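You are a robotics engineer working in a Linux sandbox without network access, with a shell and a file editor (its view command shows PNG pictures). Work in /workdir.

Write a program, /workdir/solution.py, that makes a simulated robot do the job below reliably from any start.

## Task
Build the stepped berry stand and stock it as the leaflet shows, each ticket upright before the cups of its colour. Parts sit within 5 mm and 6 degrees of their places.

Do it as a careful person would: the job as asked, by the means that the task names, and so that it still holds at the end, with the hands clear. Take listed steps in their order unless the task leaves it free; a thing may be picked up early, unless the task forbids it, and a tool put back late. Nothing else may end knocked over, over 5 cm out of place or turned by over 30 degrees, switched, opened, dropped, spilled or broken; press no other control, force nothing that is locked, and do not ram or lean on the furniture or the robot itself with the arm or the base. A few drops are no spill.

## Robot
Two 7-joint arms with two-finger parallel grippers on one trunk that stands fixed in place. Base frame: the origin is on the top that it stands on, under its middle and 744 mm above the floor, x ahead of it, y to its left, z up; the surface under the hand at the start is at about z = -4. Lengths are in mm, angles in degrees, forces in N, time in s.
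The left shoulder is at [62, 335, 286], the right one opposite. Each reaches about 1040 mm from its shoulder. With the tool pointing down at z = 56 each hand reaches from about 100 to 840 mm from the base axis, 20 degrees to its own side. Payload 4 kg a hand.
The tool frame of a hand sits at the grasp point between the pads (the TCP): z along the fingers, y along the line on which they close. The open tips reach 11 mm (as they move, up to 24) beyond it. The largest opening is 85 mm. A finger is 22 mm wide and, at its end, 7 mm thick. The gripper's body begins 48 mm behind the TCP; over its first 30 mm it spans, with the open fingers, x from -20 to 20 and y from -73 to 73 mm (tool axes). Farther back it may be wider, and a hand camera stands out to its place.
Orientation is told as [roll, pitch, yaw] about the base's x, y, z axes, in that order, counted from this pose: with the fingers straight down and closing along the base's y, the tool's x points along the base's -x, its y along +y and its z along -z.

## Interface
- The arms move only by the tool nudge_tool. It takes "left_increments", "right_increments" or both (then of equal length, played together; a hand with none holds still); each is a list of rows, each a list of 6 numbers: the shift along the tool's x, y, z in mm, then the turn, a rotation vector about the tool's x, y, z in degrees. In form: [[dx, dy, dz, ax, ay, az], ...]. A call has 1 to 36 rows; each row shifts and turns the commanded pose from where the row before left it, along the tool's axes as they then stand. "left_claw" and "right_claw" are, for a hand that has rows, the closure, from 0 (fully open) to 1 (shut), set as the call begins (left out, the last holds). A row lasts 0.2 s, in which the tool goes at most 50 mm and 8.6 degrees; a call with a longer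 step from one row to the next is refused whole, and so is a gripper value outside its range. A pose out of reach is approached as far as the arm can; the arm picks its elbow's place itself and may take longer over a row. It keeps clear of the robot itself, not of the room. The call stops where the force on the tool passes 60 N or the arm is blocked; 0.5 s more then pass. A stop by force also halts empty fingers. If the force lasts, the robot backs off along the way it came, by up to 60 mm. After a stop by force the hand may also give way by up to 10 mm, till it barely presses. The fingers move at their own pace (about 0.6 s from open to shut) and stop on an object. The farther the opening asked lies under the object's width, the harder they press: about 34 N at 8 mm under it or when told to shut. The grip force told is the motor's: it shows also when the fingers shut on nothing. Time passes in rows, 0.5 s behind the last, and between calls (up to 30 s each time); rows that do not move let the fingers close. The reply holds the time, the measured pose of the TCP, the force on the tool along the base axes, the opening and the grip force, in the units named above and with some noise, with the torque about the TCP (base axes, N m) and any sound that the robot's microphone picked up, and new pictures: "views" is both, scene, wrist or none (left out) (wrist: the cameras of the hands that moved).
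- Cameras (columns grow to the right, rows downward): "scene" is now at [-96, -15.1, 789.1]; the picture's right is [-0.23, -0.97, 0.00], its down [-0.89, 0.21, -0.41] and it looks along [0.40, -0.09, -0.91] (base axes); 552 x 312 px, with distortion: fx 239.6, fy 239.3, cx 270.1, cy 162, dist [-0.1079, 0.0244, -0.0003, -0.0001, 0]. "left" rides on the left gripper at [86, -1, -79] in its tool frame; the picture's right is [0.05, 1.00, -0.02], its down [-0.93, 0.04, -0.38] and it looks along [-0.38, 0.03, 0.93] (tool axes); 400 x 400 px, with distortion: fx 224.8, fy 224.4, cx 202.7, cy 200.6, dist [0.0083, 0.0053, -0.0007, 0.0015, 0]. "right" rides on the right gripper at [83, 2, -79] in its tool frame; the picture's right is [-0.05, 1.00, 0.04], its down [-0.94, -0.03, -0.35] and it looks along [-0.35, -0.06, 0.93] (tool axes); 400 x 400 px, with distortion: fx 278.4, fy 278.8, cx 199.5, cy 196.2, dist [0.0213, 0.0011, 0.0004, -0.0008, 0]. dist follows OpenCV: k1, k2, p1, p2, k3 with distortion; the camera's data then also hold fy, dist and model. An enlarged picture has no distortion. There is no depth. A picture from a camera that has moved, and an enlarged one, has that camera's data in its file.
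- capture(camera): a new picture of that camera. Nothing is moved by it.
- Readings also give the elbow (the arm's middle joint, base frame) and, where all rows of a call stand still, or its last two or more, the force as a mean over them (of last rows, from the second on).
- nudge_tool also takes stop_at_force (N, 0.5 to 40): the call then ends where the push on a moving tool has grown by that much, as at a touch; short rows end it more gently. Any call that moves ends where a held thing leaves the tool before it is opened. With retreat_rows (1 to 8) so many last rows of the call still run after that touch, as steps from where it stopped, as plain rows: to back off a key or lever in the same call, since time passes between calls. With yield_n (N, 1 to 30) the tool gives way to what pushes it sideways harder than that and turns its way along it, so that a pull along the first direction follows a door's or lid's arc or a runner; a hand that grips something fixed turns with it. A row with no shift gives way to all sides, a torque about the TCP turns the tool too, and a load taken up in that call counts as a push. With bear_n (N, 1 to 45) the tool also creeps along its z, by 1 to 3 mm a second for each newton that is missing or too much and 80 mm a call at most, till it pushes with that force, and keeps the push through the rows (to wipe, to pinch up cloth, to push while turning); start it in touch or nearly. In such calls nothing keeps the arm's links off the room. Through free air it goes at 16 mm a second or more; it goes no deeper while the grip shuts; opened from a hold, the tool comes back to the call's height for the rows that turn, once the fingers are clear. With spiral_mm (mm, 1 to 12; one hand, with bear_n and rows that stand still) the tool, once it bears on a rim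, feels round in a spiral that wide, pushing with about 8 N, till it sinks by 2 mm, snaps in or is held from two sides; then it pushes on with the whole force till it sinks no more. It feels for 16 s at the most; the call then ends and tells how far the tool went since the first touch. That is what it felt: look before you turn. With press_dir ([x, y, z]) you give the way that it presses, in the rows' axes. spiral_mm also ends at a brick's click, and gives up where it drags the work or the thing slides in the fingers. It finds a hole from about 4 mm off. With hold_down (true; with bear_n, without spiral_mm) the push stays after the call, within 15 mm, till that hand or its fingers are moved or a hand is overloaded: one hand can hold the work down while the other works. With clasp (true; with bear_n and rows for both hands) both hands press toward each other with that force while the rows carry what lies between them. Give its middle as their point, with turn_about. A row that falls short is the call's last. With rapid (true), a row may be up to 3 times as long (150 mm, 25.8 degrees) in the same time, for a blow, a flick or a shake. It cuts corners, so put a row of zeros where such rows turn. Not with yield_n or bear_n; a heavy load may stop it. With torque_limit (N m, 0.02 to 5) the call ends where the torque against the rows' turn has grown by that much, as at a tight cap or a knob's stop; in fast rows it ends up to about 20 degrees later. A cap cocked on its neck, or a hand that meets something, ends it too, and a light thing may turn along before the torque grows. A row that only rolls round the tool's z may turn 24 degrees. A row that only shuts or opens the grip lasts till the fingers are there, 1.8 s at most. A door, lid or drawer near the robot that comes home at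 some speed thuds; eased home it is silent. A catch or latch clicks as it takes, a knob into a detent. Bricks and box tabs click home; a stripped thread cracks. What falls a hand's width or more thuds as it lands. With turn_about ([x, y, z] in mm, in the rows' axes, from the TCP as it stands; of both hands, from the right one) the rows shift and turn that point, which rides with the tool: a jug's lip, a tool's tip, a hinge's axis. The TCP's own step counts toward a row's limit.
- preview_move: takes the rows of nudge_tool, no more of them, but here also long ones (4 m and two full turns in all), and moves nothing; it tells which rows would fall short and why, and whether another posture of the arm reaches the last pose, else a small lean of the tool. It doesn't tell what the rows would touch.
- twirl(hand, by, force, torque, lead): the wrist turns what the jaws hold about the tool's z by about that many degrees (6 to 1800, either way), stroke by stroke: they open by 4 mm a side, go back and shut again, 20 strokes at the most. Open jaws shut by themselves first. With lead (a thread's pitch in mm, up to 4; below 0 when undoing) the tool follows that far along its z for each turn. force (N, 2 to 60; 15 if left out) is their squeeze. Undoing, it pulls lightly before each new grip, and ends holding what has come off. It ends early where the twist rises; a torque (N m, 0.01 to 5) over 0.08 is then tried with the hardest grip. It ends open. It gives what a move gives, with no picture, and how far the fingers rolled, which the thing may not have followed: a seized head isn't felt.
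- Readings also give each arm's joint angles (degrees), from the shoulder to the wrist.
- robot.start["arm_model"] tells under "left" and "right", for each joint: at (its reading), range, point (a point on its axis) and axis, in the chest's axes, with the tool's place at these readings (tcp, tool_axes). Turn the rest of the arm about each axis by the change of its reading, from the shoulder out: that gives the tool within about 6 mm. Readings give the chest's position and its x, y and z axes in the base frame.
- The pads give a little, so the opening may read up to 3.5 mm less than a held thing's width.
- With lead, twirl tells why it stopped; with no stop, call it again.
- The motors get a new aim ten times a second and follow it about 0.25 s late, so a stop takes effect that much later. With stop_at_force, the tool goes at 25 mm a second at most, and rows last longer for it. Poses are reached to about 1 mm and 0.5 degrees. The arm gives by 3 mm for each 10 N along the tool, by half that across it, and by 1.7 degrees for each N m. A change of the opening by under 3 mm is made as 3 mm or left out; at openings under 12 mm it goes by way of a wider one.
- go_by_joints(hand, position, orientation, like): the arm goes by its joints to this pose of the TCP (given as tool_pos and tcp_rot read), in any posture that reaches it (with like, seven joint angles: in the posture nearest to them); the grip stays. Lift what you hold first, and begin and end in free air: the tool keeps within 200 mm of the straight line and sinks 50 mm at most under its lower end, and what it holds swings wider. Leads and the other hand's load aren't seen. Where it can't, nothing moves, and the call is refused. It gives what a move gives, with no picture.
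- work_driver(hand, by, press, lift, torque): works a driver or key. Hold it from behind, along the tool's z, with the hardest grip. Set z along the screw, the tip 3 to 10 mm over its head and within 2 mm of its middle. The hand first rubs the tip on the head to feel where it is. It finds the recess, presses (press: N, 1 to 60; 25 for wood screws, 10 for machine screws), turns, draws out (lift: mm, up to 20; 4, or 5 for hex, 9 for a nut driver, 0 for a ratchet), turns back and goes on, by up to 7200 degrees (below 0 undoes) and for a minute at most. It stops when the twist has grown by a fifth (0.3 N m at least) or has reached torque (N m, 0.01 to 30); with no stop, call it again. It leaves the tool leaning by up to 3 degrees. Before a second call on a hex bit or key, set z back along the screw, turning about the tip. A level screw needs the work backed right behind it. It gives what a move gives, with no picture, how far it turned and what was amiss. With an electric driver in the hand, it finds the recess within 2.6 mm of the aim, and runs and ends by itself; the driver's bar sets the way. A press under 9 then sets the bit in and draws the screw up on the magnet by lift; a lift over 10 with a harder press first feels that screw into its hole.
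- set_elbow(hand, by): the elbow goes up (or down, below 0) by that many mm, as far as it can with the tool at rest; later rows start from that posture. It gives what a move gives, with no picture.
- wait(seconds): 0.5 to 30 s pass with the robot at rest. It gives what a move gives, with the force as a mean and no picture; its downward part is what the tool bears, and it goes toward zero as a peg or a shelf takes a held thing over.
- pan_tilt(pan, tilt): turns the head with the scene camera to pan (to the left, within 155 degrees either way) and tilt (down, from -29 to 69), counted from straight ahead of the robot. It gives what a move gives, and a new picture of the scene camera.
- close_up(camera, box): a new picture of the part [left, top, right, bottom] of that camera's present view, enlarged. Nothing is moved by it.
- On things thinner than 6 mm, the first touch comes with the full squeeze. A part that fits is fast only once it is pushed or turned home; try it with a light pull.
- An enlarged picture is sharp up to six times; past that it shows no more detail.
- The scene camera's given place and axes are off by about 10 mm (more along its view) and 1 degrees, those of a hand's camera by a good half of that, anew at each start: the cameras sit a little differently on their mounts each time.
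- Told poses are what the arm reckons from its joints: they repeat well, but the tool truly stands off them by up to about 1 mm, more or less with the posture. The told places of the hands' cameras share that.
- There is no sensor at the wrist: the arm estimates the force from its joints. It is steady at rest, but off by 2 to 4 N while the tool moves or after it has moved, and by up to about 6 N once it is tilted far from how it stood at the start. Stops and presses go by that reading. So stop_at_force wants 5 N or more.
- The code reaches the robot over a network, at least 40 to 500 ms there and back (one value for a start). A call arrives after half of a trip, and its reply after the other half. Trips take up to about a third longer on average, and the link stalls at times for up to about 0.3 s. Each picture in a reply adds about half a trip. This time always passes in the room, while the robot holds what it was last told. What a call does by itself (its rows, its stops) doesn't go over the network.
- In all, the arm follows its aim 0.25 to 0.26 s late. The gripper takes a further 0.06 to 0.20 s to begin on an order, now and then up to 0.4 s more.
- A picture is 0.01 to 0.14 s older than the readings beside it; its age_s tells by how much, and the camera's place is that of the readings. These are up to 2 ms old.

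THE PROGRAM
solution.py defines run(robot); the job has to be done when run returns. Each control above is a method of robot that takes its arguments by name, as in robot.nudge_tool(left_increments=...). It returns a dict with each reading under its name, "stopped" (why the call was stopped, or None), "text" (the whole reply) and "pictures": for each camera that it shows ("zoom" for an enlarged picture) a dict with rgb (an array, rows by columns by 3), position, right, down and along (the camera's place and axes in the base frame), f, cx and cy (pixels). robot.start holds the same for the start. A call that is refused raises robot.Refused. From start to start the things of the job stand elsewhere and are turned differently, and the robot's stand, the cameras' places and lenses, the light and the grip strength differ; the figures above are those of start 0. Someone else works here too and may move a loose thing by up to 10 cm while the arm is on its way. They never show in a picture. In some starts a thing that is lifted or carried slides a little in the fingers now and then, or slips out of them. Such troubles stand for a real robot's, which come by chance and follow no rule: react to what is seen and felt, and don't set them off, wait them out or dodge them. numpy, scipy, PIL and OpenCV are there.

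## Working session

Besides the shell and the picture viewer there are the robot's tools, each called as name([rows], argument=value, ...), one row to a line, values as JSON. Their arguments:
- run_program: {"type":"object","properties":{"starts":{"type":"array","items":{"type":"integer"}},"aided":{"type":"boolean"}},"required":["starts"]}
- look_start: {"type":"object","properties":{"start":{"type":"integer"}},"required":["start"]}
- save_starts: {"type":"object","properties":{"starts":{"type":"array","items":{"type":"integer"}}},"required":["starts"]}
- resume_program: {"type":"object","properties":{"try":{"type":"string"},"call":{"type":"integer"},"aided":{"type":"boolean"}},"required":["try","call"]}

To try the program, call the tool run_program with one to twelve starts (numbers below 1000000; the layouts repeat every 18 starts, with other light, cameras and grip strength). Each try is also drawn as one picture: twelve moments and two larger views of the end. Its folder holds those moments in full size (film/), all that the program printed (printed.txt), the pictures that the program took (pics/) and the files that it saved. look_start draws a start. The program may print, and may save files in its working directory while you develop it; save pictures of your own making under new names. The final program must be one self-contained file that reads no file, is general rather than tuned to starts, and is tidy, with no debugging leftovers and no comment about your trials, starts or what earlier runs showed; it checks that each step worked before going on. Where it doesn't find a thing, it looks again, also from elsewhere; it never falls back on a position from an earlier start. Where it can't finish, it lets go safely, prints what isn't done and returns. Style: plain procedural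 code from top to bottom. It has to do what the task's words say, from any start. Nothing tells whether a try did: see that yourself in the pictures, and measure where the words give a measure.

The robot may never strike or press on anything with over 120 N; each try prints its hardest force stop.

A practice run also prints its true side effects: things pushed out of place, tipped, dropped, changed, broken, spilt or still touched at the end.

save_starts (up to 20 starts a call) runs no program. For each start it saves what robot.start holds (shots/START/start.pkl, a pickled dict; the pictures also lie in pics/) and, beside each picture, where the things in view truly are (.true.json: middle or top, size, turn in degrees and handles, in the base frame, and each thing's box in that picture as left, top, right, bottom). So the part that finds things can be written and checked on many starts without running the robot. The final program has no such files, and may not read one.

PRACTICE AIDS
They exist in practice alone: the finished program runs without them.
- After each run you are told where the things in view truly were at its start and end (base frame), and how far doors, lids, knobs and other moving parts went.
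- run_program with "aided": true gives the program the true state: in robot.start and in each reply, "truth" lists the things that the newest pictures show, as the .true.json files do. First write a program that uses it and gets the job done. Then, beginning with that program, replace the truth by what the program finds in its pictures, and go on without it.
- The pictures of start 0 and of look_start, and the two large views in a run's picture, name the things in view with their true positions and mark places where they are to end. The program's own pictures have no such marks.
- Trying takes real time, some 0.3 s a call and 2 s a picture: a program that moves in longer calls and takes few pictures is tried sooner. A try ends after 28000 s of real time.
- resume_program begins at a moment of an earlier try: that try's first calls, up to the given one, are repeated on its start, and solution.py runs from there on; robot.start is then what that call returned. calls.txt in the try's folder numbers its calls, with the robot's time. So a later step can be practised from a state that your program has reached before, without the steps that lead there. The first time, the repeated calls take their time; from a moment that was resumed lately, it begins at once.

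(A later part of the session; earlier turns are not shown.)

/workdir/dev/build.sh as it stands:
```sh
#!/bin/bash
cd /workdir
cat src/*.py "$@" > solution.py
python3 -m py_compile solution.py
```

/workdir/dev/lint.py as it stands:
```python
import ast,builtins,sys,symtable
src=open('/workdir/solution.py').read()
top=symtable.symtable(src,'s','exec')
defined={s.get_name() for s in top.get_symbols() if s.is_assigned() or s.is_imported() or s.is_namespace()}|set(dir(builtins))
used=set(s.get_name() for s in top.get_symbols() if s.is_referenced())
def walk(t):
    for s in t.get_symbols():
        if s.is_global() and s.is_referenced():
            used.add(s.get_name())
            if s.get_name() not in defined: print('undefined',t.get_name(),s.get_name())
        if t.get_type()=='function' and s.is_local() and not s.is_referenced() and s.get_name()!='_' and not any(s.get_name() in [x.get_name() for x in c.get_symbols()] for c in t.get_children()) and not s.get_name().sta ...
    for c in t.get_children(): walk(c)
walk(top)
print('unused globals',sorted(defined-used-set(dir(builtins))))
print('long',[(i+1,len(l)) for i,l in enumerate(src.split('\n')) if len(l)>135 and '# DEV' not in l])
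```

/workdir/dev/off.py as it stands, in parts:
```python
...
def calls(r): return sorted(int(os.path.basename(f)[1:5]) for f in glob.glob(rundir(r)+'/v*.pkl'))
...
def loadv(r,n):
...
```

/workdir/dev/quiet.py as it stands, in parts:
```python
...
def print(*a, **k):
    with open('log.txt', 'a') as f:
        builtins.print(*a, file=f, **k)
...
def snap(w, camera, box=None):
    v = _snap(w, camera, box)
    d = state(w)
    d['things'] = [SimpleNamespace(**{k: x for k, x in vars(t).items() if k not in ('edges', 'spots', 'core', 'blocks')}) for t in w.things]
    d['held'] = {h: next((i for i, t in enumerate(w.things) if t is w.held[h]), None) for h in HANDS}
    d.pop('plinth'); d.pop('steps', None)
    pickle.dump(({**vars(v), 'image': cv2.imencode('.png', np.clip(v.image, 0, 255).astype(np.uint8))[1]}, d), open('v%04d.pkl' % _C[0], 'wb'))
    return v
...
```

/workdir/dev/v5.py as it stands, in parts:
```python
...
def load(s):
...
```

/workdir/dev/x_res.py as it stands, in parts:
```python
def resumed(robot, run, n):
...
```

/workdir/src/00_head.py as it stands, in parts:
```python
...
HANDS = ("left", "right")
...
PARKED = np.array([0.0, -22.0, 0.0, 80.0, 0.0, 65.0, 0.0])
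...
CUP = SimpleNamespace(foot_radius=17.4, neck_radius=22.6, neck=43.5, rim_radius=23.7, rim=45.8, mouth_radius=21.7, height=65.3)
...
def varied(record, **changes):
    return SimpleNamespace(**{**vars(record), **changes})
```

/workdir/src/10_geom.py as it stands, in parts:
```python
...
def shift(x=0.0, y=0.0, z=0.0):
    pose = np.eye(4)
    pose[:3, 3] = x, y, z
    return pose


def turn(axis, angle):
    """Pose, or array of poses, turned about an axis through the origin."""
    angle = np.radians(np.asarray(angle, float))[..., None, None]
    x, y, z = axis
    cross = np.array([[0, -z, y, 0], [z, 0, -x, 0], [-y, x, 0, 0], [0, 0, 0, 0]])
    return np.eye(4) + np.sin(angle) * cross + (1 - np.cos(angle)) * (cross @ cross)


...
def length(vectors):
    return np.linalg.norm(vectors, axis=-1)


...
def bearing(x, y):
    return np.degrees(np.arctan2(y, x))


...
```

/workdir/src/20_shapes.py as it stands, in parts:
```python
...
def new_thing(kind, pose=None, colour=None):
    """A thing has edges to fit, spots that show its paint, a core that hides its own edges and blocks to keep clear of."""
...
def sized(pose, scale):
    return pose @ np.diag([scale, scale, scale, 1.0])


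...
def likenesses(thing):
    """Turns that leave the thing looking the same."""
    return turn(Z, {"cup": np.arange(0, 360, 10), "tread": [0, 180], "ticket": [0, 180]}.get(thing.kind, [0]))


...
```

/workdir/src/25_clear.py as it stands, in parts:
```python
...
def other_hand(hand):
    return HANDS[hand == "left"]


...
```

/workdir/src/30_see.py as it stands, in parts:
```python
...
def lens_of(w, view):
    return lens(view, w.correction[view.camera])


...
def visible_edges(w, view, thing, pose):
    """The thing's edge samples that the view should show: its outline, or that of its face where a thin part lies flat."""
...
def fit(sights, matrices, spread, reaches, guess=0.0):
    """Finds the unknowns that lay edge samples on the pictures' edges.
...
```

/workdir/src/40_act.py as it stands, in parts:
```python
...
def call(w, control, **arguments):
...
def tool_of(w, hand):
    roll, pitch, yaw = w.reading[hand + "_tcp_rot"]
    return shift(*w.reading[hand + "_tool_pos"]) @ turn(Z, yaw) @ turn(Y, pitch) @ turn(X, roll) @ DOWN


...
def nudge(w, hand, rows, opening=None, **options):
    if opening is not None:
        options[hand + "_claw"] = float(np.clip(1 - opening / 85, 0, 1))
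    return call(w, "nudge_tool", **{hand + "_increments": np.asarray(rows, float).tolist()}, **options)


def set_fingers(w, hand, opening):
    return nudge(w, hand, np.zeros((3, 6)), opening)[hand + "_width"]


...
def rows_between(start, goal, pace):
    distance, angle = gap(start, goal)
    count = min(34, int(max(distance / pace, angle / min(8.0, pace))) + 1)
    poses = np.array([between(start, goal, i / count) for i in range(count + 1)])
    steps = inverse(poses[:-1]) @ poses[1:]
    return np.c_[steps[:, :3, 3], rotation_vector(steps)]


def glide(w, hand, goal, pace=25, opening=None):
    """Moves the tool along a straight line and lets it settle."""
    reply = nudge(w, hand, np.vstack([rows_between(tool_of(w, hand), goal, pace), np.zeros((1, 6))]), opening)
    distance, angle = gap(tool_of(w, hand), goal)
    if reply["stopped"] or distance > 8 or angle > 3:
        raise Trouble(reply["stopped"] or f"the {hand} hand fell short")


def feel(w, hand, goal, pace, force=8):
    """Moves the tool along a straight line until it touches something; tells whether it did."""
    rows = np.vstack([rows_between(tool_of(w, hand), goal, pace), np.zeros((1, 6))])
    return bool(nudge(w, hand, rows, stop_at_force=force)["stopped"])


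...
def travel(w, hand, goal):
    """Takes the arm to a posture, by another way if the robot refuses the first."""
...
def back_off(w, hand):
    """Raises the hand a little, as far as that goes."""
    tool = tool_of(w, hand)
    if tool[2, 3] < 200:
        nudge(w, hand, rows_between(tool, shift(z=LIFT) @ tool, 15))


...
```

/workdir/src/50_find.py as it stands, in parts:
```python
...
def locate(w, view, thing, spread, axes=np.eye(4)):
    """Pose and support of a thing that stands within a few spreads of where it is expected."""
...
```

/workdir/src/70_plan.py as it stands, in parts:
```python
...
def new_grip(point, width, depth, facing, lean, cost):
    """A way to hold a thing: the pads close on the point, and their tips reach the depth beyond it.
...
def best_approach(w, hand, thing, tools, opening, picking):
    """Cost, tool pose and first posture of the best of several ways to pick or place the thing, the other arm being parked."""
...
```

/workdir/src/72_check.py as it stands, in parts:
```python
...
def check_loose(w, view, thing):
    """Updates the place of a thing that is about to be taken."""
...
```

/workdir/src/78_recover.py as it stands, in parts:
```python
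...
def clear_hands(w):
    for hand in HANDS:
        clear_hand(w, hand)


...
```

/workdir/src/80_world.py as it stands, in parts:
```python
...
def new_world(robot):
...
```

View /workdir/pics/a.png

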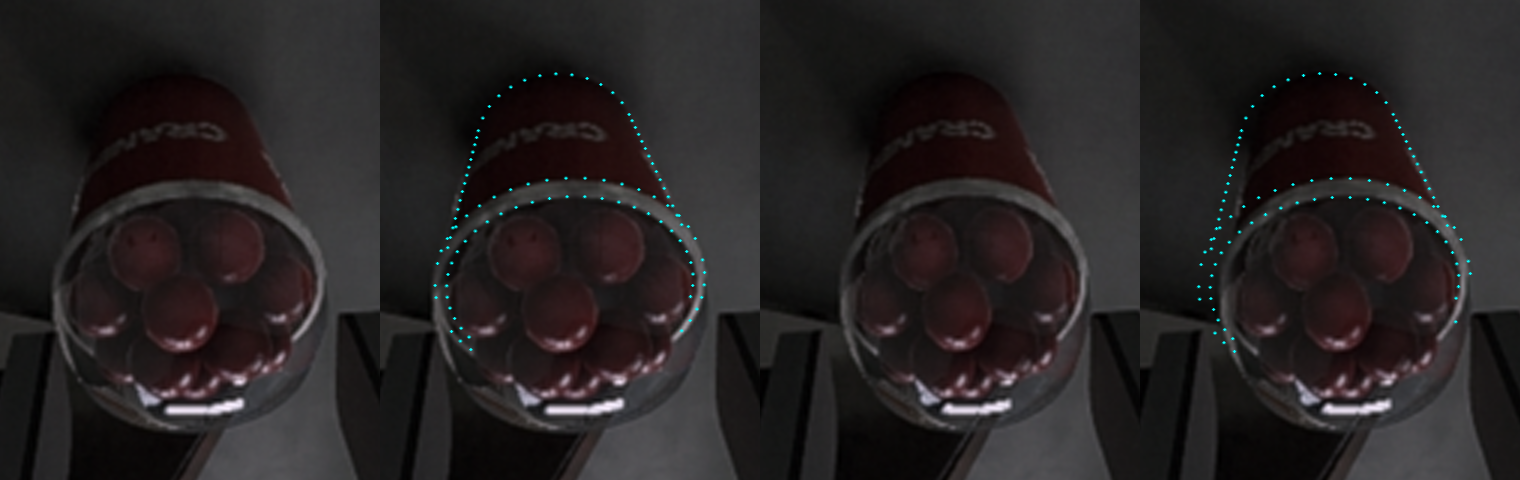

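```bash
cd /workdir && cat dev/x_res.py; cat > dev/x3.py <<'E'
def run(robot):
    hand = 'right'
    def st(r, tag):
        print(tag, r['clock'], r[hand + '_tool_pos'][2], r[hand + '_width'], r[hand + '_grip_force'], r[hand + '_wrist_force'], (r.get('stopped') or '')[:20], [l for l in r['text'].split('\n') if 'hear' in l])
    def tr():
        r = robot.capture(camera=hand)
        t = min((t for t in r['truth'] if t['name'].endswith('cup')), key=lambda t: abs(t['centre'][0] - 559) + abs(t['centre'][1] + 266))
        print('   ', {k: v for k, v in t.items() if k not in ('box', 'name')})
    st(robot.start, 'start'); tr()
    w = SimpleNamespace(robot=robot, reading=robot.start, held={})
    top = tool_of(w, hand)
    for z in (10, 12, 14, 15, 16, 17, 18, 20, 22, 25, 28):
        r = nudge(w, hand, np.vstack([rows_between(tool_of(w, hand), shift(z=-z) @ top, 1.2), np.zeros((1, 6))]), stop_at_force=11)
        st(r, z)
    tr()
    for i in range(3): st(call(w, 'wait', seconds=1), 'wait')
    set_fingers(w, hand, 60); glide(w, hand, top); tr()
E
dev/build.sh dev/x3.py
```

```text
def resumed(robot, run, n):
    w = SimpleNamespace(**pickle.load(open('/workdir/runs/%s/w%04d.pkl' % (run, n), 'rb')))
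    w.robot = robot
    if not hasattr(w, 'cameras'):
        st = pickle.load(open('/workdir/shots/%s/start.pkl' % run.split('start')[1], 'rb'))
        w.cameras = {c: {**p, "rgb": None, "size": np.array(p["rgb"].shape[1::-1])} for c, p in st["pictures"].items()}
    _C[0] = n
    call(w, 'wait', seconds=0.5)
    return w
NAMES = {'red': 'cranberry', 'blue': 'blueberry', 'green': 'gooseberry', None: ''}
def truly(w, thing, camera='scene', near=None):
    near = thing.pose[:3, 3] if near is None else near
    snap_at(w, camera, near + np.vstack([circle(0, 0, z, 25) for z in (0, 40)]))
    tr = [t for t in TRUTH['last'] if t['name'].endswith(thing.kind) and t['name'].startswith(NAMES[thing.colour])]
    near = thing.pose[:3, 3] if near is None else near
    return min(tr, key=lambda t: length(np.array(t['centre'][:2]) - near[:2]), default=None)
def brief(t): return t and (t['centre'], t['yaw'], t['tilt'])
```

resume_program(try="043_start78", call=224, aided=true)

```text
start 78: the program ran to its end; ended at 416 s after 19 calls; force stops 0; side effects: the hand isn't clear of bs cranberry2; picture: runs/045_start78/film.png
truly, at the start (base frame, mm): grooved plinth middle [263.0, 53.0, 14.0], turned -94.0 degrees; stepped side middle [441.0, 205.0, 59.0], turned 88.0 degrees; stepped side middle [490.0, 204.0, 59.0], turned 88.0 degrees; cup tread middle [171.0, 457.0, 3.0], turned 90.0 degrees; cup tread middle [294.0, 359.0, 3.0], turned -89.0 degrees; cup tread middle [391.0, 361.0, 3.0], turned -99.0 degrees; cranberry cup middle [194.0, -277.0, 29.0], turned -80.0 degrees; cranberry cup middle [338.0, -446.0, 29.0], turned 23.0 degrees; cranberry cup middle [559.0, -266.0, 29.0], turned 162.0 degrees; cranberry ticket middle [406.0, -256.0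, 20.0], turned -93.0 degrees; blueberry cup middle [226.0, -165.0, 29.0], turned -106.0 degrees; blueberry cup middle [-10.0, -194.0, 29.0], turned 32.0 degrees; blueberry cup middle [430.0, -64.0, 29.0], turned -80.0 degrees; blueberry ticket middle [410.0, -184.0, 21.0], turned -93.0 degrees; gooseberry cup middle [342.0, -383.0, 29.0], turned 162.0 degrees; gooseberry cup middle [101.0, -166.0, 29.0], turned 80.0 degrees
truly, at the end (base frame, mm): grooved plinth middle [263.0, 53.0, 14.0], turned -94.0 degrees; stepped side middle [283.0, 173.0, 59.0], turned -4.0 degrees; stepped side middle [265.0, -68.0, 59.0], turned -4.0 degrees; cup tread middle [338.0, 48.0, 106.0], turned -94.0 degrees; cup tread middle [274.0, 52.0, 75.0], turned -94.0 degrees; cup tread middle [210.0, 57.0, 44.0], turned 86.0 degrees; cranberry cup middle [194.0, -277.0, 29.0], turned -80.0 degrees; cranberry cup middle [338.0, -446.0, 29.0], turned 23.0 degrees; cranberry cup middle [558.0, -266.0, 29.0], turned 163.0 degrees; cranberry ticket middle [406.0, -256.0, 20.0], turned -93.0 degrees; blueberry cup middle [226.0, -165.0, 29.0], turned -106.0 degrees; blueberry cup middle [-10.0, -194.0, 29.0], turned 32.0 degrees; blueberry cup middle [430.0, -64.0, 29.0], turned -80.0 degrees; blueberry ticket middle [410.0, -184.0, 21.0], turned -93.0 degrees; gooseberry cup middle [342.0, -383.0, 29.0], turned 162.0 degrees; gooseberry cup middle [101.0, -166.0, 29.0], turned 80.0 degrees
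start 393.4 74.3 43.9 0.1 [0.2, 0.9, 0.0]  []
    {'centre': [559.0, -266.0, 29.0], 'size': [46.0, 46.0, 64.0], 'yaw': 162.0, 'tilt': 0, 'foot_top_z': [-3.0, 62.0]}
10 396.2 64.6 43.9 1.2 [0.0, 0.8, 1.5]  []
12 397.4 62.3 44.4 2.4 [-0.4, 0.4, 1.9]  []
14 398.6 60.2 44.4 2.1 [0.0, 1.1, 1.8]  []
15 399.6 59.3 44.4 2.1 [-1.1, 0.8, 1.3]  []
16 400.6 58.8 44.4 1.6 [-0.1, 0.6, 1.5]  []
17 401.9 56.5 44.4 1.3 [-0.2, 1.2, 1.2]  []
18 402.9 56.2 44.4 1.6 [-0.1, 0.7, -0.4]  []
20 404.1 55.0 44.4 1.9 [-0.6, 1.0, 1.4]  []
22 405.5 51.6 44.4 1.7 [-0.6, 1.7, 1.1]  []
25 406.7 49.7 44.4 1.2 [-0.6, 0.1, 1.1]  []
28 408.1 45.6 43.9 1.0 [-0.5, 0.7, 0.7]  []
    {'centre': [558.0, -265.0, 29.0], 'size': [46.0, 46.0, 64.0], 'yaw': 163.0, 'tilt': 0, 'foot_top_z': [-3.0, 62.0]}
wait 409.9 45.5 44.4 1.0 [-0.8, 0.9, -0.1]  []
wait 411.5 45.5 44.4 1.7 [-0.8, 0.7, 0.0]  []
wait 413.1 45.5 44.4 1.4 [-0.8, 0.7, -0.2]  []
    {'centre': [558.0, -266.0, 29.0], 'size': [46.0, 46.0, 64.0], 'yaw': 163.0, 'tilt': 0, 'foot_top_z': [-3.0, 62.0]}
```

```bash
cd /workdir && cat > dev/x_oval.py <<'E'
def oval(w, hand, cup):
    v = snap(w, hand); tool = tool_of(w, hand)
    pose = shift(*locate(w, v, cup, [3, 3, .3, .1, .1, .01])[0][:3, 3]) @ turn(Z, bearing(*tool[:2, 1]) - 90)
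    e = visible_edges(w, v, cup, pose); M = lens_of(w, v) @ sized(pose, w.scale)
    x, _, s = fit([(v, e)], lambda p: [M @ shift(p[0], p[1]) @ np.diag([1 - p[2] / 47.4, 1 - p[3] / 47.4, 1, 1])], [3, 3, 1, 5], [8, 6, 4, 3, 2, 2])
    cup.pose = pose @ shift(x[0], x[1])
    return round(x[3], 1), round(s[0], 2)
E
cat > dev/x3.py <<'E'
def run(robot):
    hand = 'right'
    w = resumed(robot, '043_start78', 213)
    cup = min(w.things[1:], key=lambda t: length(t.pose[:2, 3] - [559, -266]))
    top = tool_of(w, hand); W = 47.4 * w.scale
    P = builtins.print
    P(oval(w, hand, cup))
    for i in range(6):
        s = feel(w, hand, shift(z=-28) @ top, 1.2, 11); r = w.reading
        P(s, round(W - r[hand + '_width'], 1), r[hand + '_grip_force'], r[hand + '_wrist_force'], oval(w, hand, cup), end=' ')
        set_fingers(w, hand, 60); glide(w, hand, top, 8)
        P(oval(w, hand, cup))
        set_fingers(w, hand, W - 3.2)
E
dev/build.sh dev/quiet.py dev/x_res.py dev/x_oval.py dev/x3.py; cd dev; cat > e10.py <<'E'
from off import *
import sys
def ov(w,v,cup,hand):
    tool=tool_of(w,hand)
    pose = shift(*locate(w, v, cup, [3, 3, .3, .1, .1, .01])[0][:3, 3]) @ turn(Z, bearing(*tool[:2, 1]) - 90)
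    e = visible_edges(w, v, cup, pose); M = lens_of(w, v) @ sized(pose, w.scale)
    x, _, s = fit([(v, e)], lambda p: [M @ shift(p[0], p[1]) @ np.diag([1 - p[2] / 47.4, 1 - p[3] / 47.4, 1, 1])], [3, 3, 1, 5], [8, 6, 4, 3, 2, 2])
    return round(bearing(*tool[:2, 1])),round(x[3], 1), round(s[0], 2)
for n in [n for n in calls('043_start78') if 213<n<308 or 383<n<484]:
    w,v=loadv('043_start78',n)
    cup = min([t for t in w.things[1:] if t.pose is not None], key=lambda t: length(t.pose[:2, 3] - [559, -266]))
    if v.camera=='right': print(n,*ov(w,v,cup,'right'),end=' | ')
E
python3 e10.py
```

```text
218 -160 -1.1 0.91 | 220 -160 -1.2 0.85 | 223 -160 -1.5 0.83 | 228 -160 3.1 0.82 | 231 -160 3.1 0.87 | 236 -160 3.1 0.84 | 239 -160 3.2 0.81 | 246 -160 3.2 0.83 | 249 -160 3.0 0.84 | 265 0 1.3 0.83 | 267 0 2.9 0.75 | 270 0 3.4 0.72 | 277 0 2.8 0.64 | 280 0 3.0 0.66 | 287 0 3.1 0.69 | 290 0 3.0 0.71 | 297 0 3.0 0.72 | 300 0 3.4 0.75 | 387 0 1.3 0.78 | 389 0 2.7 0.71 | 392 0 3.2 0.7 | 397 0 3.2 0.72 | 400 0 2.8 0.7 | 407 0 3.1 0.7 | 410 0 2.8 0.77 | 417 0 2.8 0.69 | 420 0 2.7 0.76 | 441 -160 3.3 0.88 | 443 -160 3.5 0.89 | 446 -160 3.1 0.82 | 453 -160 3.4 0.84 | 456 -160 3.0 0.83 | 463 -160 3.2 0.81 | 466 -160 3.0 0.86 | 473 -160 3.1 0.81 | 476 -160 3.1 0.82 | 
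```

resume_program(try="043_start78", call=224)

```text
start 78: the program ran to its end; ended at 459 s after 38 calls; force stops 0; side effects: the hand isn't clear of bs cranberry2; picture: runs/046_start78/film.png
truly, at the start (base frame, mm): grooved plinth middle [263.0, 53.0, 14.0], turned -94.0 degrees; stepped side middle [441.0, 205.0, 59.0], turned 88.0 degrees; stepped side middle [490.0, 204.0, 59.0], turned 88.0 degrees; cup tread middle [171.0, 457.0, 3.0], turned 90.0 degrees; cup tread middle [294.0, 359.0, 3.0], turned -89.0 degrees; cup tread middle [391.0, 361.0, 3.0], turned -99.0 degrees; cranberry cup middle [194.0, -277.0, 29.0], turned -80.0 degrees; cranberry cup middle [338.0, -446.0, 29.0], turned 23.0 degrees; cranberry cup middle [559.0, -266.0, 29.0], turned 162.0 degrees; cranberry ticket middle [406.0, -256.0, 20.0], turned -93.0 degrees; blueberry cup middle [226.0, -165.0, 29.0], turned -106.0 degrees; blueberry cup middle [-10.0, -194.0, 29.0], turned 32.0 degrees; blueberry cup middle [430.0, -64.0, 29.0], turned -80.0 degrees; blueberry ticket middle [410.0, -184.0, 21.0], turned -93.0 degrees; gooseberry cup middle [342.0, -383.0, 29.0], turned 162.0 degrees; gooseberry cup middle [101.0, -166.0, 29.0], turned 80.0 degrees
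truly, at the end (base frame, mm): grooved plinth middle [263.0, 53.0, 14.0], turned -94.0 degrees; stepped side middle [283.0, 173.0, 59.0], turned -4.0 degrees; stepped side middle [265.0, -68.0, 59.0], turned -4.0 degrees; cup tread middle [338.0, 48.0, 106.0], turned -94.0 degrees; cup tread middle [274.0, 52.0, 75.0], turned -94.0 degrees; cup tread middle [210.0, 57.0, 44.0], turned 86.0 degrees; cranberry cup middle [194.0, -277.0, 29.0], turned -80.0 degrees; cranberry cup middle [338.0, -446.0, 29.0], turned 23.0 degrees; cranberry cup middle [557.0, -264.0, 29.0], turned 162.0 degrees; cranberry ticket middle [406.0, -256.0, 20.0], turned -93.0 degrees; blueberry cup middle [226.0, -165.0, 29.0], turned -106.0 degrees; blueberry cup middle [-10.0, -194.0, 29.0], turned 32.0 degrees; blueberry cup middle [430.0, -64.0, 29.0], turned -80.0 degrees; blueberry ticket middle [410.0, -184.0, 21.0], turned -93.0 degrees; gooseberry cup middle [342.0, -383.0, 29.0], turned 162.0 degrees; gooseberry cup middle [101.0, -166.0, 29.0], turned 80.0 degrees
(np.float64(-1.2), np.float64(0.85))
False 2.2 1.6 [0.1, 0.6, 1.5] (np.float64(-0.1), np.float64(0.82)) (np.float64(-1.2), np.float64(0.86))
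False 3.0 2.5 [-0.2, 0.1, 2.6] (np.float64(0.5), np.float64(0.85)) (np.float64(-1.1), np.float64(0.87))
False 2.7 2.0 [0.1, 0.7, 1.0] (np.float64(0.1), np.float64(0.78)) (np.float64(-1.0), np.float64(0.89))
False 2.7 1.3 [0.3, 1.0, 1.0] (np.float64(0.6), np.float64(0.8)) (np.float64(-0.9), np.float64(0.85))
False 3.0 2.9 [0.5, 0.6, 1.7] (np.float64(0.7), np.float64(0.8)) (np.float64(-1.2), np.float64(0.87))
False 2.7 1.7 [0.3, 0.1, 0.7] (np.float64(0.1), np.float64(0.78)) (np.float64(-1.0), np.float64(0.87))
```

```bash
cd /workdir && ls runs | tail -62 | tr '\n' ' '; for f in x_cup4 x_cup5 x_cup6; do echo "## $f"; cat dev/$f.py | cut -c1-220; done; for r in runs/03[6-9]*; do echo "## $r"; head -c 1500 $r/printed.txt; done
```

```text
021_start17 021_start2 021_start4 021_start5 021_start7 021_start8 021_start9 022_start11 022_start12 022_start13 022_start14 022_start6 022_start8 023_start13 023_start14 023_start15 023_start4 023_start5 023_start8 024_start15 025_start15 026_start15 027_start15 028_start15 029_start15 030_start15 031_start15 032_start15 033_start15 034_start15 035_start72 035_start73 035_start74 035_start75 035_start78 035_start79 036_start73 036_start75 036_start79 037_start73 037_start79 038_start1 038_start3 038_start79 039_start1 039_start79 040_start1 040_start79 041_start1 041_start79 042_start1 042_start3 042_start73 042_start79 043_start73 043_start75 043_start78 043_start79 043_start81 043_start82 045_start78 046_start78 ## x_cup4
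PLAN = [(20, (1.4, -1.8, -4.9)), (33, (1, -4.2)), (20, 'twirl'), (4, (1, -4.2)), (33, (1, -7)), (20, (3.5, -0.3, -3.4)), (28, (1, -4.2)), (20, (1, -8)), (20, (1.4, -2.3))]
def run(robot):
    w = loaded_world(robot)
    def sf(hand, o, n=3):
        return nudge(w, hand, np.zeros((n, 6)), o)
    for i, thing, hand, g, t in at_cups(w, [p[0] for p in PLAN]):
        p, out = PLAN[i][1], []
        if p == 'twirl':
            for lead in (-0.1, -1):
                sf(hand, g.width + 3)
                try:
                    r = call(w, 'twirl', hand=hand, by=-6 if lead > -1 else -200, force=3, lead=lead)
                    out.append(r['text'].split('\n')[0][:420] + ' W %.1f F %.1f' % (r[hand + '_width'] - g.width, r[hand + '_grip_force']))
                    r = call(w, 'wait', seconds=1)
                    out.append('W %.1f F %.1f\n' % (r[hand + '_width'] - g.width, r[hand + '_grip_force']))
                except Trouble as e:
                    out.append(str(e))
        else:
            for k in range(10):
                stop = False
                for o in p:
                    r = sf(hand, g.width + o); stop |= bool(r['stopped'])
                out.append('%.1f/%.1f' % (g.width - r[hand + '_width'], r[hand + '_grip_force']))
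                if k == 0: snap(w, hand)
                if stop:
                    out.append('BREAK'); snap(w, hand); break
        print(thing.colour[0], hand[0], t['centre'][:2], PLAN[i], ' '.join(out))
## x_cup5
def run(robot):
    w = loaded_world(robot)
    def sf(hand, o, n=3):
        return nudge(w, hand, np.zeros((n, 6)), o)
    for i, thing, hand, g, t in at_cups(w, [20] * 9):
        out = []
        for k in range(12):
            stop = False
            if k == 0 or i % 2: sf(hand, g.width + 1.7)
            a = sf(hand, g.width - 1.5)
            r = sf(hand, g.width - 4.56)
            out.append('%.1f/%.1f>%.1f/%.1f' % (g.width - a[hand + '_width'], a[hand + '_grip_force'], g.width - r[hand + '_width'], r[hand + '_grip_force']))
            if r['stopped'] or a['stopped']:
                out.append('BREAK%d' % bool(a['stopped']))
                if r[hand + '_grip_force'] < 0.6: break
        print(thing.colour[0], hand[0], t['centre'][:2], i % 2, ' '.join(out))
## x_cup6
PLAN = [(0, 11, 3.5, 18), (24, 10, 3.5, 18), (-36, 10, 3.5, 26), (0, 11, 3.0, 18), (15, 10, 3.5, 18), (-24, 10, 3.5, 30), (36, 10, 3.5, 16)]
def run(robot):
    w = loaded_world(robot)
    def sf(hand, o, n=3):
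        return nudge(w, hand, np.zeros((n, 6)), o)
    for i, thing, hand, g, t in at_cups(w, [-14] * len(PLAN)):
        lean, off, squeeze, down = PLAN[i]
        top = tool_of(w, hand)
        o = g.width - squeeze
        for k in range(2):
            t = true_of(w, hand, thing)
            rim = np.r_[t['centre'][:2], w.table + CUP.rim * w.scale]
            R = shift(*-top[:3, 3]) @ top @ turn(Y, -abs(lean))
            corners = apply(R, np.array([[11, 0, tip_reach(o)], [-11, 0, tip_reach(o)]]))
            low = corners[np.argmin(corners[:, 2] + [0, 1e-3])]
            other = corners[np.argmax(corners[:, 2] + [0, 1e-3])]
            away = unit((low - other) * [1, 1, 0]) * (1 if lean >= 0 else -1)
            at = shift(*(rim + away * off - low)) @ R
            out = []
            try:
                glide(w, hand, shift(z=14) @ at, 6, o)
                for d in (-3, 3, 8, 13, down):
                    rows = rows_between(tool_of(w, hand), shift(z=-d) @ at, 1.2)
                    r = nudge(w, hand, np.vstack([rows, np.zeros((1, 6))]), stop_at_force=18)
                    out.append('%.0f:%.1f/%.1f F%.0f%s' % (at[2, 3] - tool_of(w, hand)[2, 3], g.width - r[hand + '_width'], r[hand + '_grip_force'], r[hand + '_wrist_force'][2], '!' * bool(r['stopped'])))
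                    if r['stopped'] or r[hand + '_wrist_force'][2] > 25: break
                snap(w, hand)
                t1 = true_of(w, hand, thing); p = tool_of(w, hand)
                r = nudge(w, hand, np.vstack([rows_between(p, shift(z=15) @ p, 4), np.zeros((8, 6))]))
                t2 = true_of(w, hand, thing)
                out.append('moved %.0f lift %.0f tilt %.0f f %.1f' % (length(np.array(t1['centre']) - t['centre']), t2['centre'][2] - t['centre'][2], t2['tilt'], r[hand + '_grip_force']))
                nudge(w, hand, rows_between(tool_of(w, hand), shift(z=1) @ p, 4))
                sf(hand, g.width + 12)
                glide(w, hand, shift(z=14) @ at, 8)
            except Trouble as e:
                out.append(str(e)[:50])
            print(thing.colour[0], hand[0], t['centre'][:2], PLAN[i], ' '.join(out))
        glide(w, hand, top, 8)
## runs/036_start73
Traceback (most recent call last):
  File "solution.py", line 2126, in run
    w = truth_world(robot)
  File "solution.py", line 2119, in truth_world
    w.room['x'] = block([560, -900, 0], [900, 900, 280])
    ^^^^^^
AttributeError: 'types.SimpleNamespace' object has no attribute 'room'. Did you mean: 'robot'?
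## runs/036_start75
Traceback (most recent call last):
  File "solution.py", line 2126, in run
    w = truth_world(robot)
  File "solution.py", line 2119, in truth_world
    w.room['x'] = block([560, -900, 0], [900, 900, 280])
    ^^^^^^
AttributeError: 'types.SimpleNamespace' object has no attribute 'room'. Did you mean: 'robot'?
## runs/036_start79
Traceback (most recent call last):
  File "solution.py", line 2126, in run
    w = truth_world(robot)
  File "solution.py", line 2119, in truth_world
    w.room['x'] = block([560, -900, 0], [900, 900, 280])
    ^^^^^^
AttributeError: 'types.SimpleNamespace' object has no attribute 'room'. Did you mean: 'robot'?
## runs/037_start73
## runs/037_start79
## runs/038_start1
## runs/038_start3
## runs/038_start79
## runs/039_start1
## runs/039_start79
```

```bash
cd /workdir && for r in runs/037_start73 runs/038_start1 runs/039_start1 runs/039_start79 runs/040*; do echo "## $r"; cut -c1-260 $r/log.txt | grep -v "^   \[" | head -14; done; grep -h "^   \[" runs/03[7-9]*/log.txt runs/040*/log.txt | cut -d']' -f2 | sort | uniq -c
```

```text
## runs/037_start73
strength 18.7 strength 19.6 ['r', 'r', 'r', 'b', 'b', 'b', 'g', 'g']
cranberry1 r depth 20 3.0:-1.9/1.5^12/1.6 y171
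cranberry2 r depth 8 3.0:-1.5/3.1^12/2.9 y-173
REFUSED [-88.1  18.8 -37.9 123.2  17.2  43.    5.9] [  0. -22.   0.  80.   0.  65.   0.]
blueberry0 l depth 20 4.2:-1.9/4.0^12/3.8 y169
blueberry1 r depth 8 4.2:-2.3/3.4^12/3.4 y-98
gooseberry0 r depth 8 1.2:-0.7/0.5^0/0.1 y-31  1.8:-1.1/1.1^0/0.0 y-36  2.4:-1.9/1.3^5/1.3 y-36  2.4:-1.9/0.5^0/0.2 y-36  2.4:-1.9/1.5^8/1.4 y-36  2.4:-1.9/0.7^0/0.4 y-36  2.4:-2.3/1.5^9/1.3 y-36  2.4:-1.9/0.8^0/0.3 y-36
REFUSED [ -8.5  22.3  -1.7 111.7   1.2  46.   47. ] [  0. -22.   0.  80.   0.  65.   0.]
T the left arm fell short
## runs/038_start1
strength 70.0 strength 76.7 ['r', 'r', 'r', 'b', 'b', 'b', 'g', 'g']
r r (1, 4.2) 3.9/0.5 BREAK
r r (15, 4.2) 3.5/3.8 4.7/5.0 3.5/2.4 3.5/1.8 4.7/5.1 3.9/2.2 3.9/1.4 3.5/0.9 3.9/0.0 BREAK
b l (1, 6.0) 5.5/3.3 BREAK
b r (1, 3.0) 2.7/0.3 2.7/0.2 2.7/1.0 3.5/0.0 BREAK
g r (1.6, 2.0) 1.9/0.3 1.9/0.7 1.9/0.9 1.9/0.8 1.9/0.9 1.9/0.5 1.5/0.4 1.5/0.5 1.5/1.1 1.5/0.3 1.5/0.5 1.5/0.7 1.5/0.1 2.3/0.4 1.9/0.6 1.9/0.7
T stopped (left hand): the force on the tool passed its limit at 62 N (the readings are from after the stop); the commanded pose is now the measured one
## runs/039_start1
020_start1 1.0 70.6
r r [433.0, -444.0] (20, (1.4, -1.8, -4.9)) 4.9/4.7 4.5/2.9 4.1/2.9 6.1/4.8 5.7/4.1 5.7/3.9 4.9/1.6 4.5/1.2 4.5/1.0 4.5/1.2
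g r [442.0, -379.0] (33, (1, -4.2)) 4.1/3.7 4.5/1.0 BREAK
b r [625.0, -427.0] (20, 'twirl') clock: 92.2 W -25.3 F 95.2 W -25.3 F 95.4
 clock: 121.3 W -15.7 F 0.0 W -15.7 F 0.1

r r [541.0, -188.0] (4, (1, -4.2)) 3.3/3.9 3.3/3.1 3.7/4.6 3.7/2.9 3.3/2.6 4.9/4.6 4.9/3.9 4.1/1.6 3.7/1.7 3.7/0.6
T the left arm fell short
b r [320.0, -533.0] (33, (1, -7)) 6.1/5.0 7.7/5.0 6.5/2.0 6.5/1.7 7.3/0.0 BREAK
r r [228.0, -596.0] (20, (3.5, -0.3, -3.4)) 2.9/1.6 2.9/1.3 4.1/4.6 3.3/1.9 2.9/1.3 2.9/1.5 2.9/1.1 4.1/3.3 2.9/1.6 2.9/0.8
b l [272.0, -333.0] (28, (1, -4.2)) 3.7/3.9 3.3/2.8 3.3/0.2 BREAK
## runs/039_start79
035_start79 0.8 73.2
r l [265.0, -329.0] (20, (1.4, -1.8, -4.9)) 4.0/3.3 4.5/4.4 4.0/2.9 4.5/4.3 4.0/3.3 4.5/4.6 4.0/3.5 6.1/5.1 6.1/4.8 4.5/0.1 BREAK
b r [609.0, -430.0] (33, (1, -4.2)) 3.7/2.4 3.7/1.7 5.6/5.0 3.7/1.3 3.7/1.1 4.0/0.1 BREAK
r r [353.0, -294.0] (20, 'twirl') clock: 165.5 W -18.5 F 0.1 W -18.5 F 0.0
 clock: 183.7 W -18.5 F 0.0 W -18.5 F 0.3

g r [147.0, 110.0] (4, (1, -4.2)) 3.7/3.4 4.0/2.0 BREAK
b r [531.0, -307.0] (33, (1, -7)) 6.1/5.7 8.0/6.7 7.7/4.6 6.9/2.7 6.4/1.5 6.1/0.3 BREAK
r l [177.0, -87.0] (20, (3.5, -0.3, -3.4)) 2.9/1.7 2.9/1.3 2.9/0.0 BREAK
b l [174.0, -217.0] (28, (1, -4.2)) 3.7/2.4 4.8/5.4 4.0/2.7 3.7/1.6 3.7/1.9 5.3/5.6 5.3/4.5 4.0/1.7 4.0/2.1 3.7/1.8
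## runs/040_start1
020_start1 1.0 70.6
r r [433.0, -444.0] 0 1.7/0.2>4.1/3.3 1.3/0.1>4.5/4.2 0.9/0.2>4.9/4.0 1.3/0.1>3.7/1.6 0.9/0.1>4.9/3.7 1.3/0.0>4.1/2.0 1.3/1.0>3.7/1.9 0.9/0.0>5.3/4.4 1.7/0.3>4.1/1.9 1.7/0.1>4.1/1.8 1.3/0.1>4.1/1.6 1.3/0.0>3.7/0.2 BREAK0
g r [442.0, -379.0] 1 1.7/0.5>3.7/3.6 1.3/0.1>4.5/4.1 0.9/0.8>4.5/5.3 0.9/0.1>4.5/4.6 0.9/0.1>5.3/4.8 1.7/0.2>4.1/1.9 1.3/0.3>4.1/1.3 1.3/0.6>4.1/1.4 1.3/0.2>3.7/1.8 1.3/0.1>4.1/0.0 BREAK0
b r [625.0, -427.0] 0 0.9/0.2>4.1/1.8 1.3/0.0>4.1/2.0 1.3/0.2>3.7/2.1 0.9/0.8>3.3/0.1 BREAK0
r r [541.0, -188.0] 1 1.3/0.3>4.1/4.2 0.9/0.1>4.1/2.9 1.3/0.1>4.5/3.4 0.9/0.0>4.9/4.9 1.3/0.0>3.7/1.5 0.9/0.1>4.9/4.1 1.7/0.1>4.1/2.7 1.3/0.1>4.1/1.7 1.3/0.0>4.1/2.1 0.9/0.4>5.3/4.3 0.9/0.0>5.3/4.3 0.9/0.1>4.5/2.4
T the left arm fell short
b r [320.0, -533.0] 0 1.7/0.6>4.5/4.5 0.9/0.0>3.7/0.0 BREAK0
r r [228.0, -596.0] 1 1.3/0.5>4.1/0.0 BREAK0
b l [272.0, -333.0] 0 1.3/0.1>4.5/3.9 0.9/0.0>4.9/4.6 1.7/0.0>4.1/1.5 1.3/0.1>3.7/1.8 1.3/0.0>5.3/4.4 0.9/0.1>4.9/3.6 1.7/0.3>4.1/1.9 1.3/0.1>4.1/0.1 BREAK0
## runs/040_start79
035_start79 0.8 73.2
b r [609.0, -430.0] 0 0.7/0.8>4.0/3.6 1.5/0.5>3.7/3.2 0.7/0.2>4.0/4.1 1.5/0.1>4.0/3.0 1.2/0.0>5.6/5.1 1.2/0.1>4.5/0.4 BREAK0
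r r [353.0, -294.0] 1 1.2/0.5>3.7/2.4 1.2/0.4>4.0/3.9 1.5/0.6>4.0/2.9 1.2/0.5>4.5/3.1 1.5/0.3>4.0/2.9 1.2/0.0>5.6/6.2 1.2/0.0>5.6/5.2 1.2/0.0>5.6/4.8 1.2/0.1>5.3/3.5 2.1/0.2>4.5/2.2 1.5/0.0>4.0/1.6 1.2/0.0>4.0/1.1
g r [147.0, 110.0] 0 1.2/0.5>5.6/4.9 1.2/0.2>4.0/0.0 BREAK0
b r [531.0, -307.0] 1 1.2/0.5>4.0/4.4 1.5/0.6>4.0/3.4 1.2/0.6>4.5/4.7 1.5/0.4>4.0/3.0 1.2/0.5>5.6/5.7 1.2/0.1>3.1/0.1 BREAK0
r l [177.0, -87.0] 0 0.7/0.1>4.0/3.9 1.2/0.2>4.0/3.2 1.2/0.5>4.5/3.4 1.5/0.1>4.0/2.7 1.2/0.5>3.7/0.2 BREAK0
b l [174.0, -217.0] 1 1.5/0.3>4.0/3.5 1.2/0.5>4.5/0.1 BREAK0
      1  ODD left [  0.7 -22.1   0.2  80.1   0.7  64.9  -0.6
      1  go_by_joints stopped: stopped (left hand): the force on the tool passed its limit at 62 N (the readings are from
     11  nudge_tool stopped: stopped in row 3 (left hand): the held thing left the tool; the commanded pose is now the 
     20  nudge_tool stopped: stopped in row 3 (right hand): the held thing left the tool; the commanded pose is now the
      1  twirl stopped: the grip shut on nothing
```

```bash
cd /workdir && cat > dev/x3.py <<'E'
def run(robot):
    hand = 'right'
    v, d = pickle.load(open('/workdir/runs/043_start78/v0223.pkl', 'rb'))
    w = SimpleNamespace(robot=robot, reading=robot.start, held={})
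    top = tool_of(w, hand); P = builtins.print
    s = feel(w, hand, shift(z=-28.3) @ top, 1.2, 11); r = w.reading
    w = resumed(robot, '043_start78', 213); W = 47.4 * w.scale
    cup = min(w.things[1:], key=lambda t: length(t.pose[:2, 3] - [559, -266]))
    P(s, round(W - r[hand + '_width'], 1), r[hand + '_grip_force'], r[hand + '_wrist_force'], oval(w, hand, cup))
    centre = cup.pose[:3, 3].copy()
    rng = np.random.default_rng(1)
    for i in range(70):
        set_fingers(w, hand, 60); glide(w, hand, top, 8)
        set_fingers(w, hand, W - 3.2)
        o = oval(w, hand, cup)
        P('oval %.1f' % o[0])
        if o[0] > 1.5: break
        off = rng.uniform(-1.5, 1.5)
        at = shift(*(cup.pose[:3, 3] - centre)[:2]) @ top @ shift(y=off)
        glide(w, hand, shift(z=-3) @ at, 3)
        s = feel(w, hand, shift(z=-28.3) @ at, 1.2, 11); r = w.reading
        P('%.1f' % off, 'STUCK %.0f' % (at[2, 3] - tool_of(w, hand)[2, 3]) * s, round(W - r[hand + '_width'], 1), r[hand + '_grip_force'], end=' ')
E
dev/build.sh dev/quiet.py dev/x_res.py dev/x_oval.py dev/x3.py
```

```text
(no output)
```

resume_program(try="043_start78", call=224)

```text
start 78: the program ran to its end; ended at 1216 s after 397 calls; force stops 0; side effects: bs cranberry2 broken; the hand isn't clear of bs cranberry2; picture: runs/047_start78/film.png
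truly, at the start (base frame, mm): grooved plinth middle [263.0, 53.0, 14.0], turned -94.0 degrees; stepped side middle [441.0, 205.0, 59.0], turned 88.0 degrees; stepped side middle [490.0, 204.0, 59.0], turned 88.0 degrees; cup tread middle [171.0, 457.0, 3.0], turned 90.0 degrees; cup tread middle [294.0, 359.0, 3.0], turned -89.0 degrees; cup tread middle [391.0, 361.0, 3.0], turned -99.0 degrees; cranberry cup middle [194.0, -277.0, 29.0], turned -80.0 degrees; cranberry cup middle [338.0, -446.0, 29.0], turned 23.0 degrees; cranberry cup middle [559.0, -266.0, 29.0], turned 162.0 degrees; cranberry ticket middle [406.0, -256.0, 20.0], turned -93.0 degrees; blueberry cup middle [226.0, -165.0, 29.0], turned -106.0 degrees; blueberry cup middle [-10.0, -194.0, 29.0], turned 32.0 degrees; blueberry cup middle [430.0, -64.0, 29.0], turned -80.0 degrees; blueberry ticket middle [410.0, -184.0, 21.0], turned -93.0 degrees; gooseberry cup middle [342.0, -383.0, 29.0], turned 162.0 degrees; gooseberry cup middle [101.0, -166.0, 29.0], turned 80.0 degrees
truly, at the end (base frame, mm): grooved plinth middle [263.0, 53.0, 14.0], turned -94.0 degrees; stepped side middle [283.0, 173.0, 59.0], turned -4.0 degrees; stepped side middle [265.0, -68.0, 59.0], turned -4.0 degrees; cup tread middle [338.0, 48.0, 106.0], turned -94.0 degrees; cup tread middle [274.0, 52.0, 75.0], turned -94.0 degrees; cup tread middle [210.0, 57.0, 44.0], turned 86.0 degrees; cranberry cup middle [194.0, -277.0, 29.0], turned -80.0 degrees; cranberry cup middle [338.0, -446.0, 29.0], turned 23.0 degrees; cranberry cup middle [536.0, -225.0, 29.0], turned 146.0 degrees; cranberry ticket middle [406.0, -256.0, 20.0], turned -93.0 degrees; blueberry cup middle [226.0, -165.0, 29.0], turned -106.0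 degrees; blueberry cup middle [-10.0, -194.0, 29.0], turned 32.0 degrees; blueberry cup middle [430.0, -64.0, 29.0], turned -80.0 degrees; blueberry ticket middle [410.0, -184.0, 21.0], turned -93.0 degrees; gooseberry cup middle [342.0, -383.0, 29.0], turned 162.0 degrees; gooseberry cup middle [101.0, -166.0, 29.0], turned 80.0 degrees
False 2.2 1.1 [0.0, 0.9, 1.5] (np.float64(0.3), np.float64(0.8))
oval -1.4
0.0  3.0 2.3 oval -1.3
1.4  2.7 1.6 oval -1.0
-1.1  2.7 1.8 oval -1.2
1.3  2.7 1.6 oval -1.2
-0.6  2.2 0.9 oval -1.2
-0.2  3.0 2.6 oval -1.4
1.0  2.7 1.3 oval -1.1
-0.3  2.2 1.6 oval -1.1
0.1  3.0 2.2 oval -1.1
-1.4  2.7 1.4 oval -1.2
0.8  2.7 0.9 oval -1.0
0.1  3.0 2.4 oval -0.9
-0.5  2.7 1.7 oval -1.2
0.9  2.7 1.1 oval -0.9
-0.6  3.0 1.9 oval -1.2
-0.1  2.7 2.0 oval -1.1
-1.1  2.2 1.5 oval -1.1
-0.3  3.0 2.2 oval -0.9
-0.9  2.7 1.6 oval -0.8
-0.7  2.2 1.7 oval -0.8
0.8  3.0 2.0 oval -0.8
-0.7  2.7 1.6 oval -0.9
-0.0  2.7 1.1 oval -0.6
1.4  3.0 2.4 oval -0.9
1.4  2.7 2.3 oval -1.0
0.7  2.7 1.0 oval -0.9
0.1  3.0 2.9 oval -0.9
-0.7  2.7 2.0 oval -0.8
-1.0  2.7 0.9 oval -0.6
1.4  3.0 1.9 oval -0.7
0.0  2.7 2.3 oval -0.8
-1.2  2.7 1.5 oval -0.5
0.4  3.0 2.7 oval -0.5
0.8  2.7 1.8 oval -0.7
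0.3  2.2 0.7 oval -0.9
1.3  3.0 2.8 oval -0.6
-1.4  2.7 1.8 oval -0.7
0.1  2.7 1.3 oval -0.8
-0.1  3.0 2.6 oval -0.6
-1.3  2.7 2.2 oval -0.4
0.4  2.2 1.4 oval -0.4
1.1  3.0 2.9 oval -0.3
0.3  2.7 1.8 oval -0.6
-0.7  2.2 0.9 oval -0.3
1.0  3.0 2.1 oval -0.5
0.0  2.7 1.5 oval -0.4
0.0  2.2 0.7 oval -0.4
0.8  3.0 2.5 oval -0.4
-1.1  2.7 1.6 oval -0.3
1.0  2.7 1.5 oval -0.3
0.5  3.0 1.8 oval -0.3
0.9  2.7 1.3 oval -0.2
-0.9  2.7 1.7 oval -0.2
0.9  3.0 2.0 oval -0.5
-0.9  2.7 2.1 oval -0.3
-1.3  2.7 1.4 oval -0.3
1.1  3.0 2.3 oval -0.2
1.1  2.7 1.5 oval -0.2
1.1  2.2 1.6 oval -0.1
-0.1  2.7 2.6 oval -0.2
-0.7  2.7 1.6 oval -0.1
-1.5  3.0 6.8 oval -0.4
0.4  2.2 3.0 oval -0.7
0.7  2.2 3.0 oval -0.5
1.0  3.8 0.0 oval 3.6
```

```bash
cd /workdir && cat > dev/x_load.py <<'E'
import glob, json
def loaded_world(robot):
    best, fresh = None, new_world(robot)
    for r in glob.glob('/workdir/runs/043_*') + ['/workdir/runs/020_start1', '/workdir/runs/020_start3', '/workdir/runs/035_start74', '/workdir/runs/035_start72']:
        w = SimpleNamespace(**pickle.load(open(sorted(glob.glob(r + '/w0*.pkl'))[0], 'rb')))
        e = length(w.mount['left'][:3, 3] - fresh.mount['left'][:3, 3])
        if best is None or e < best[0]: best = (e, w, r)
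    w = best[1]
    for k in ('robot', 'reading', 'arms', 'head', 'cameras', 'mount', 'held', 'hold', 'grasp', 'random', 'stand_lost', 'squeeze'): setattr(w, k, getattr(fresh, k))
    w.things = [varied(new_thing(t.kind, t.pose, t.colour), sunk=t.sunk, rack=getattr(t, 'rack', None)) for t in w.things]; w.plinth = w.things[0]
    print(best[2], round(best[0], 1), w.strength)
    return w
def rec(**k):
    with open('rec.txt', 'a') as f: f.write(json.dumps({a: round(float(b), 2) if not isinstance(b, str) else b for a, b in k.items()}) + '\n')
def each_cup(w, depth=16, leans=(0, 12, -12)):
    cups = [t for t in w.things if t.kind == 'cup']; last = 'right'; s = w.scale
    clear_hands(w)
    for i, cup in enumerate(cups):
        opts = []
        for l in leans:
            g = new_grip(s * (CUP.rim - 1) * Z, 2 * s * CUP.rim_radius, depth, np.eye(4), l, 0)
            opts += [(best_approach(w, h, cup, cup.pose @ likenesses(cup) @ g.pose, g.width + 15, True), h, g) for h in HANDS]
        (c, tool, joints), hand, g = min(opts, key=lambda o: o[0][0] + o[2].cost + 2 * (o[1] != last))
        if c == np.inf: continue
        last = hand
        try:
            travel(w, other_hand(hand), PARKED); travel(w, hand, joints)
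            rel = shift(*-cup.pose[:3, 3]) @ tool
            check_loose(w, snap(w, hand), cup)
            glide(w, hand, shift(z=30) @ shift(*cup.pose[:3, 3]) @ rel, 10, g.width + 12)
            yield i, hand, cup, rel
        except Trouble as e:
            print('T', e)
        set_fingers(w, hand, g.width + 12); back_off(w, hand)
E
cat > dev/x3.py <<'E'
def run(robot):
    w = loaded_world(robot); W = 47.4 * w.scale; P = builtins.print
    for a in (50, 37, 50, 37, 50, 37, 50, 37, 60, 20):
        set_fingers(w, 'right', a)
        P(a, set_fingers(w, 'right', 43.5), call(w, 'wait', seconds=1)['right_width'], end=' | ')
    for i, hand, cup, rel in each_cup(w):
        try:
            home = cup.pose[:3, 3].copy()
            o0 = oval(w, hand, cup)[0]
            if i % 2 == 0:
                for under in np.repeat([2.0, 2.4, 2.8, 3.2, 3.8], 2):
                    glide(w, hand, shift(*cup.pose[:3, 3]) @ rel, 8)
                    for k in range(10):
                        set_fingers(w, hand, W - under + 3.7)
                        r = nudge(w, hand, np.zeros((3, 6)), W - under)
                        rec(cup=i, way='close', under=under, got=W - r[hand + '_width'], force=r[hand + '_grip_force'], stop=bool(r['stopped']))
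                        if r['stopped']: break
                    set_fingers(w, hand, W + 12); glide(w, hand, shift(z=30) @ tool_of(w, hand), 8)
                    o = oval(w, hand, cup)[0]; rec(cup=i, way='oval', oval=o - o0)
                    if o - o0 > 2.5: break
            else:
                for k in range(16):
                    under, side = 4.2, (-1 if i % 4 == 1 else 1)
                    set_fingers(w, hand, W - under + 6 * side); pre = W - set_fingers(w, hand, W - under)
                    at = shift(*cup.pose[:3, 3]) @ rel
                    glide(w, hand, shift(z=27) @ at, 5)
                    s = feel(w, hand, at, 5, 20); r = w.reading
                    rec(cup=i, way='wedge%+d' % side, under=pre, got=W - r[hand + '_width'], force=r[hand + '_grip_force'], stop=s * (tool_of(w, hand)[2, 3] - at[2, 3]))
                    set_fingers(w, hand, W + 12); glide(w, hand, shift(z=30) @ at, 8)
                    o = oval(w, hand, cup)[0]; rec(cup=i, way='oval', oval=o - o0)
                    if o - o0 > 2.5 or length(cup.pose[:3, 3] - home) > 15: break
        except Trouble as e:
            print('T', e)
E
cat > dev/rec.py <<'E'
import sys,glob,json
for f in sorted(glob.glob('/workdir/runs/%s*/rec.txt'%sys.argv[1])):
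    print('\n##',f.split('/')[-2],open(f.replace('rec','log')).readline().split()[-1],end='');last=None
    for l in open(f):
        d=json.loads(l)
        if d['way']=='oval': print('<%.1f>'%d['oval'],end=' ');continue
        key=(d['cup'],d['way'],d['under'] if d['way']=='close' else 0)
        if key!=last: print('\n%d %s %.1f:'%key,end=' ');last=key
        print('%.1f/%.1f%s'%(d['got'],d['force'],'!%.0f'%d['stop'] if d['stop'] else ''),end=' ')
E
dev/build.sh dev/quiet.py dev/x_load.py dev/x_oval.py dev/x3.py; python3 dev/lint.py | grep undef
```

```text
(no output)
```

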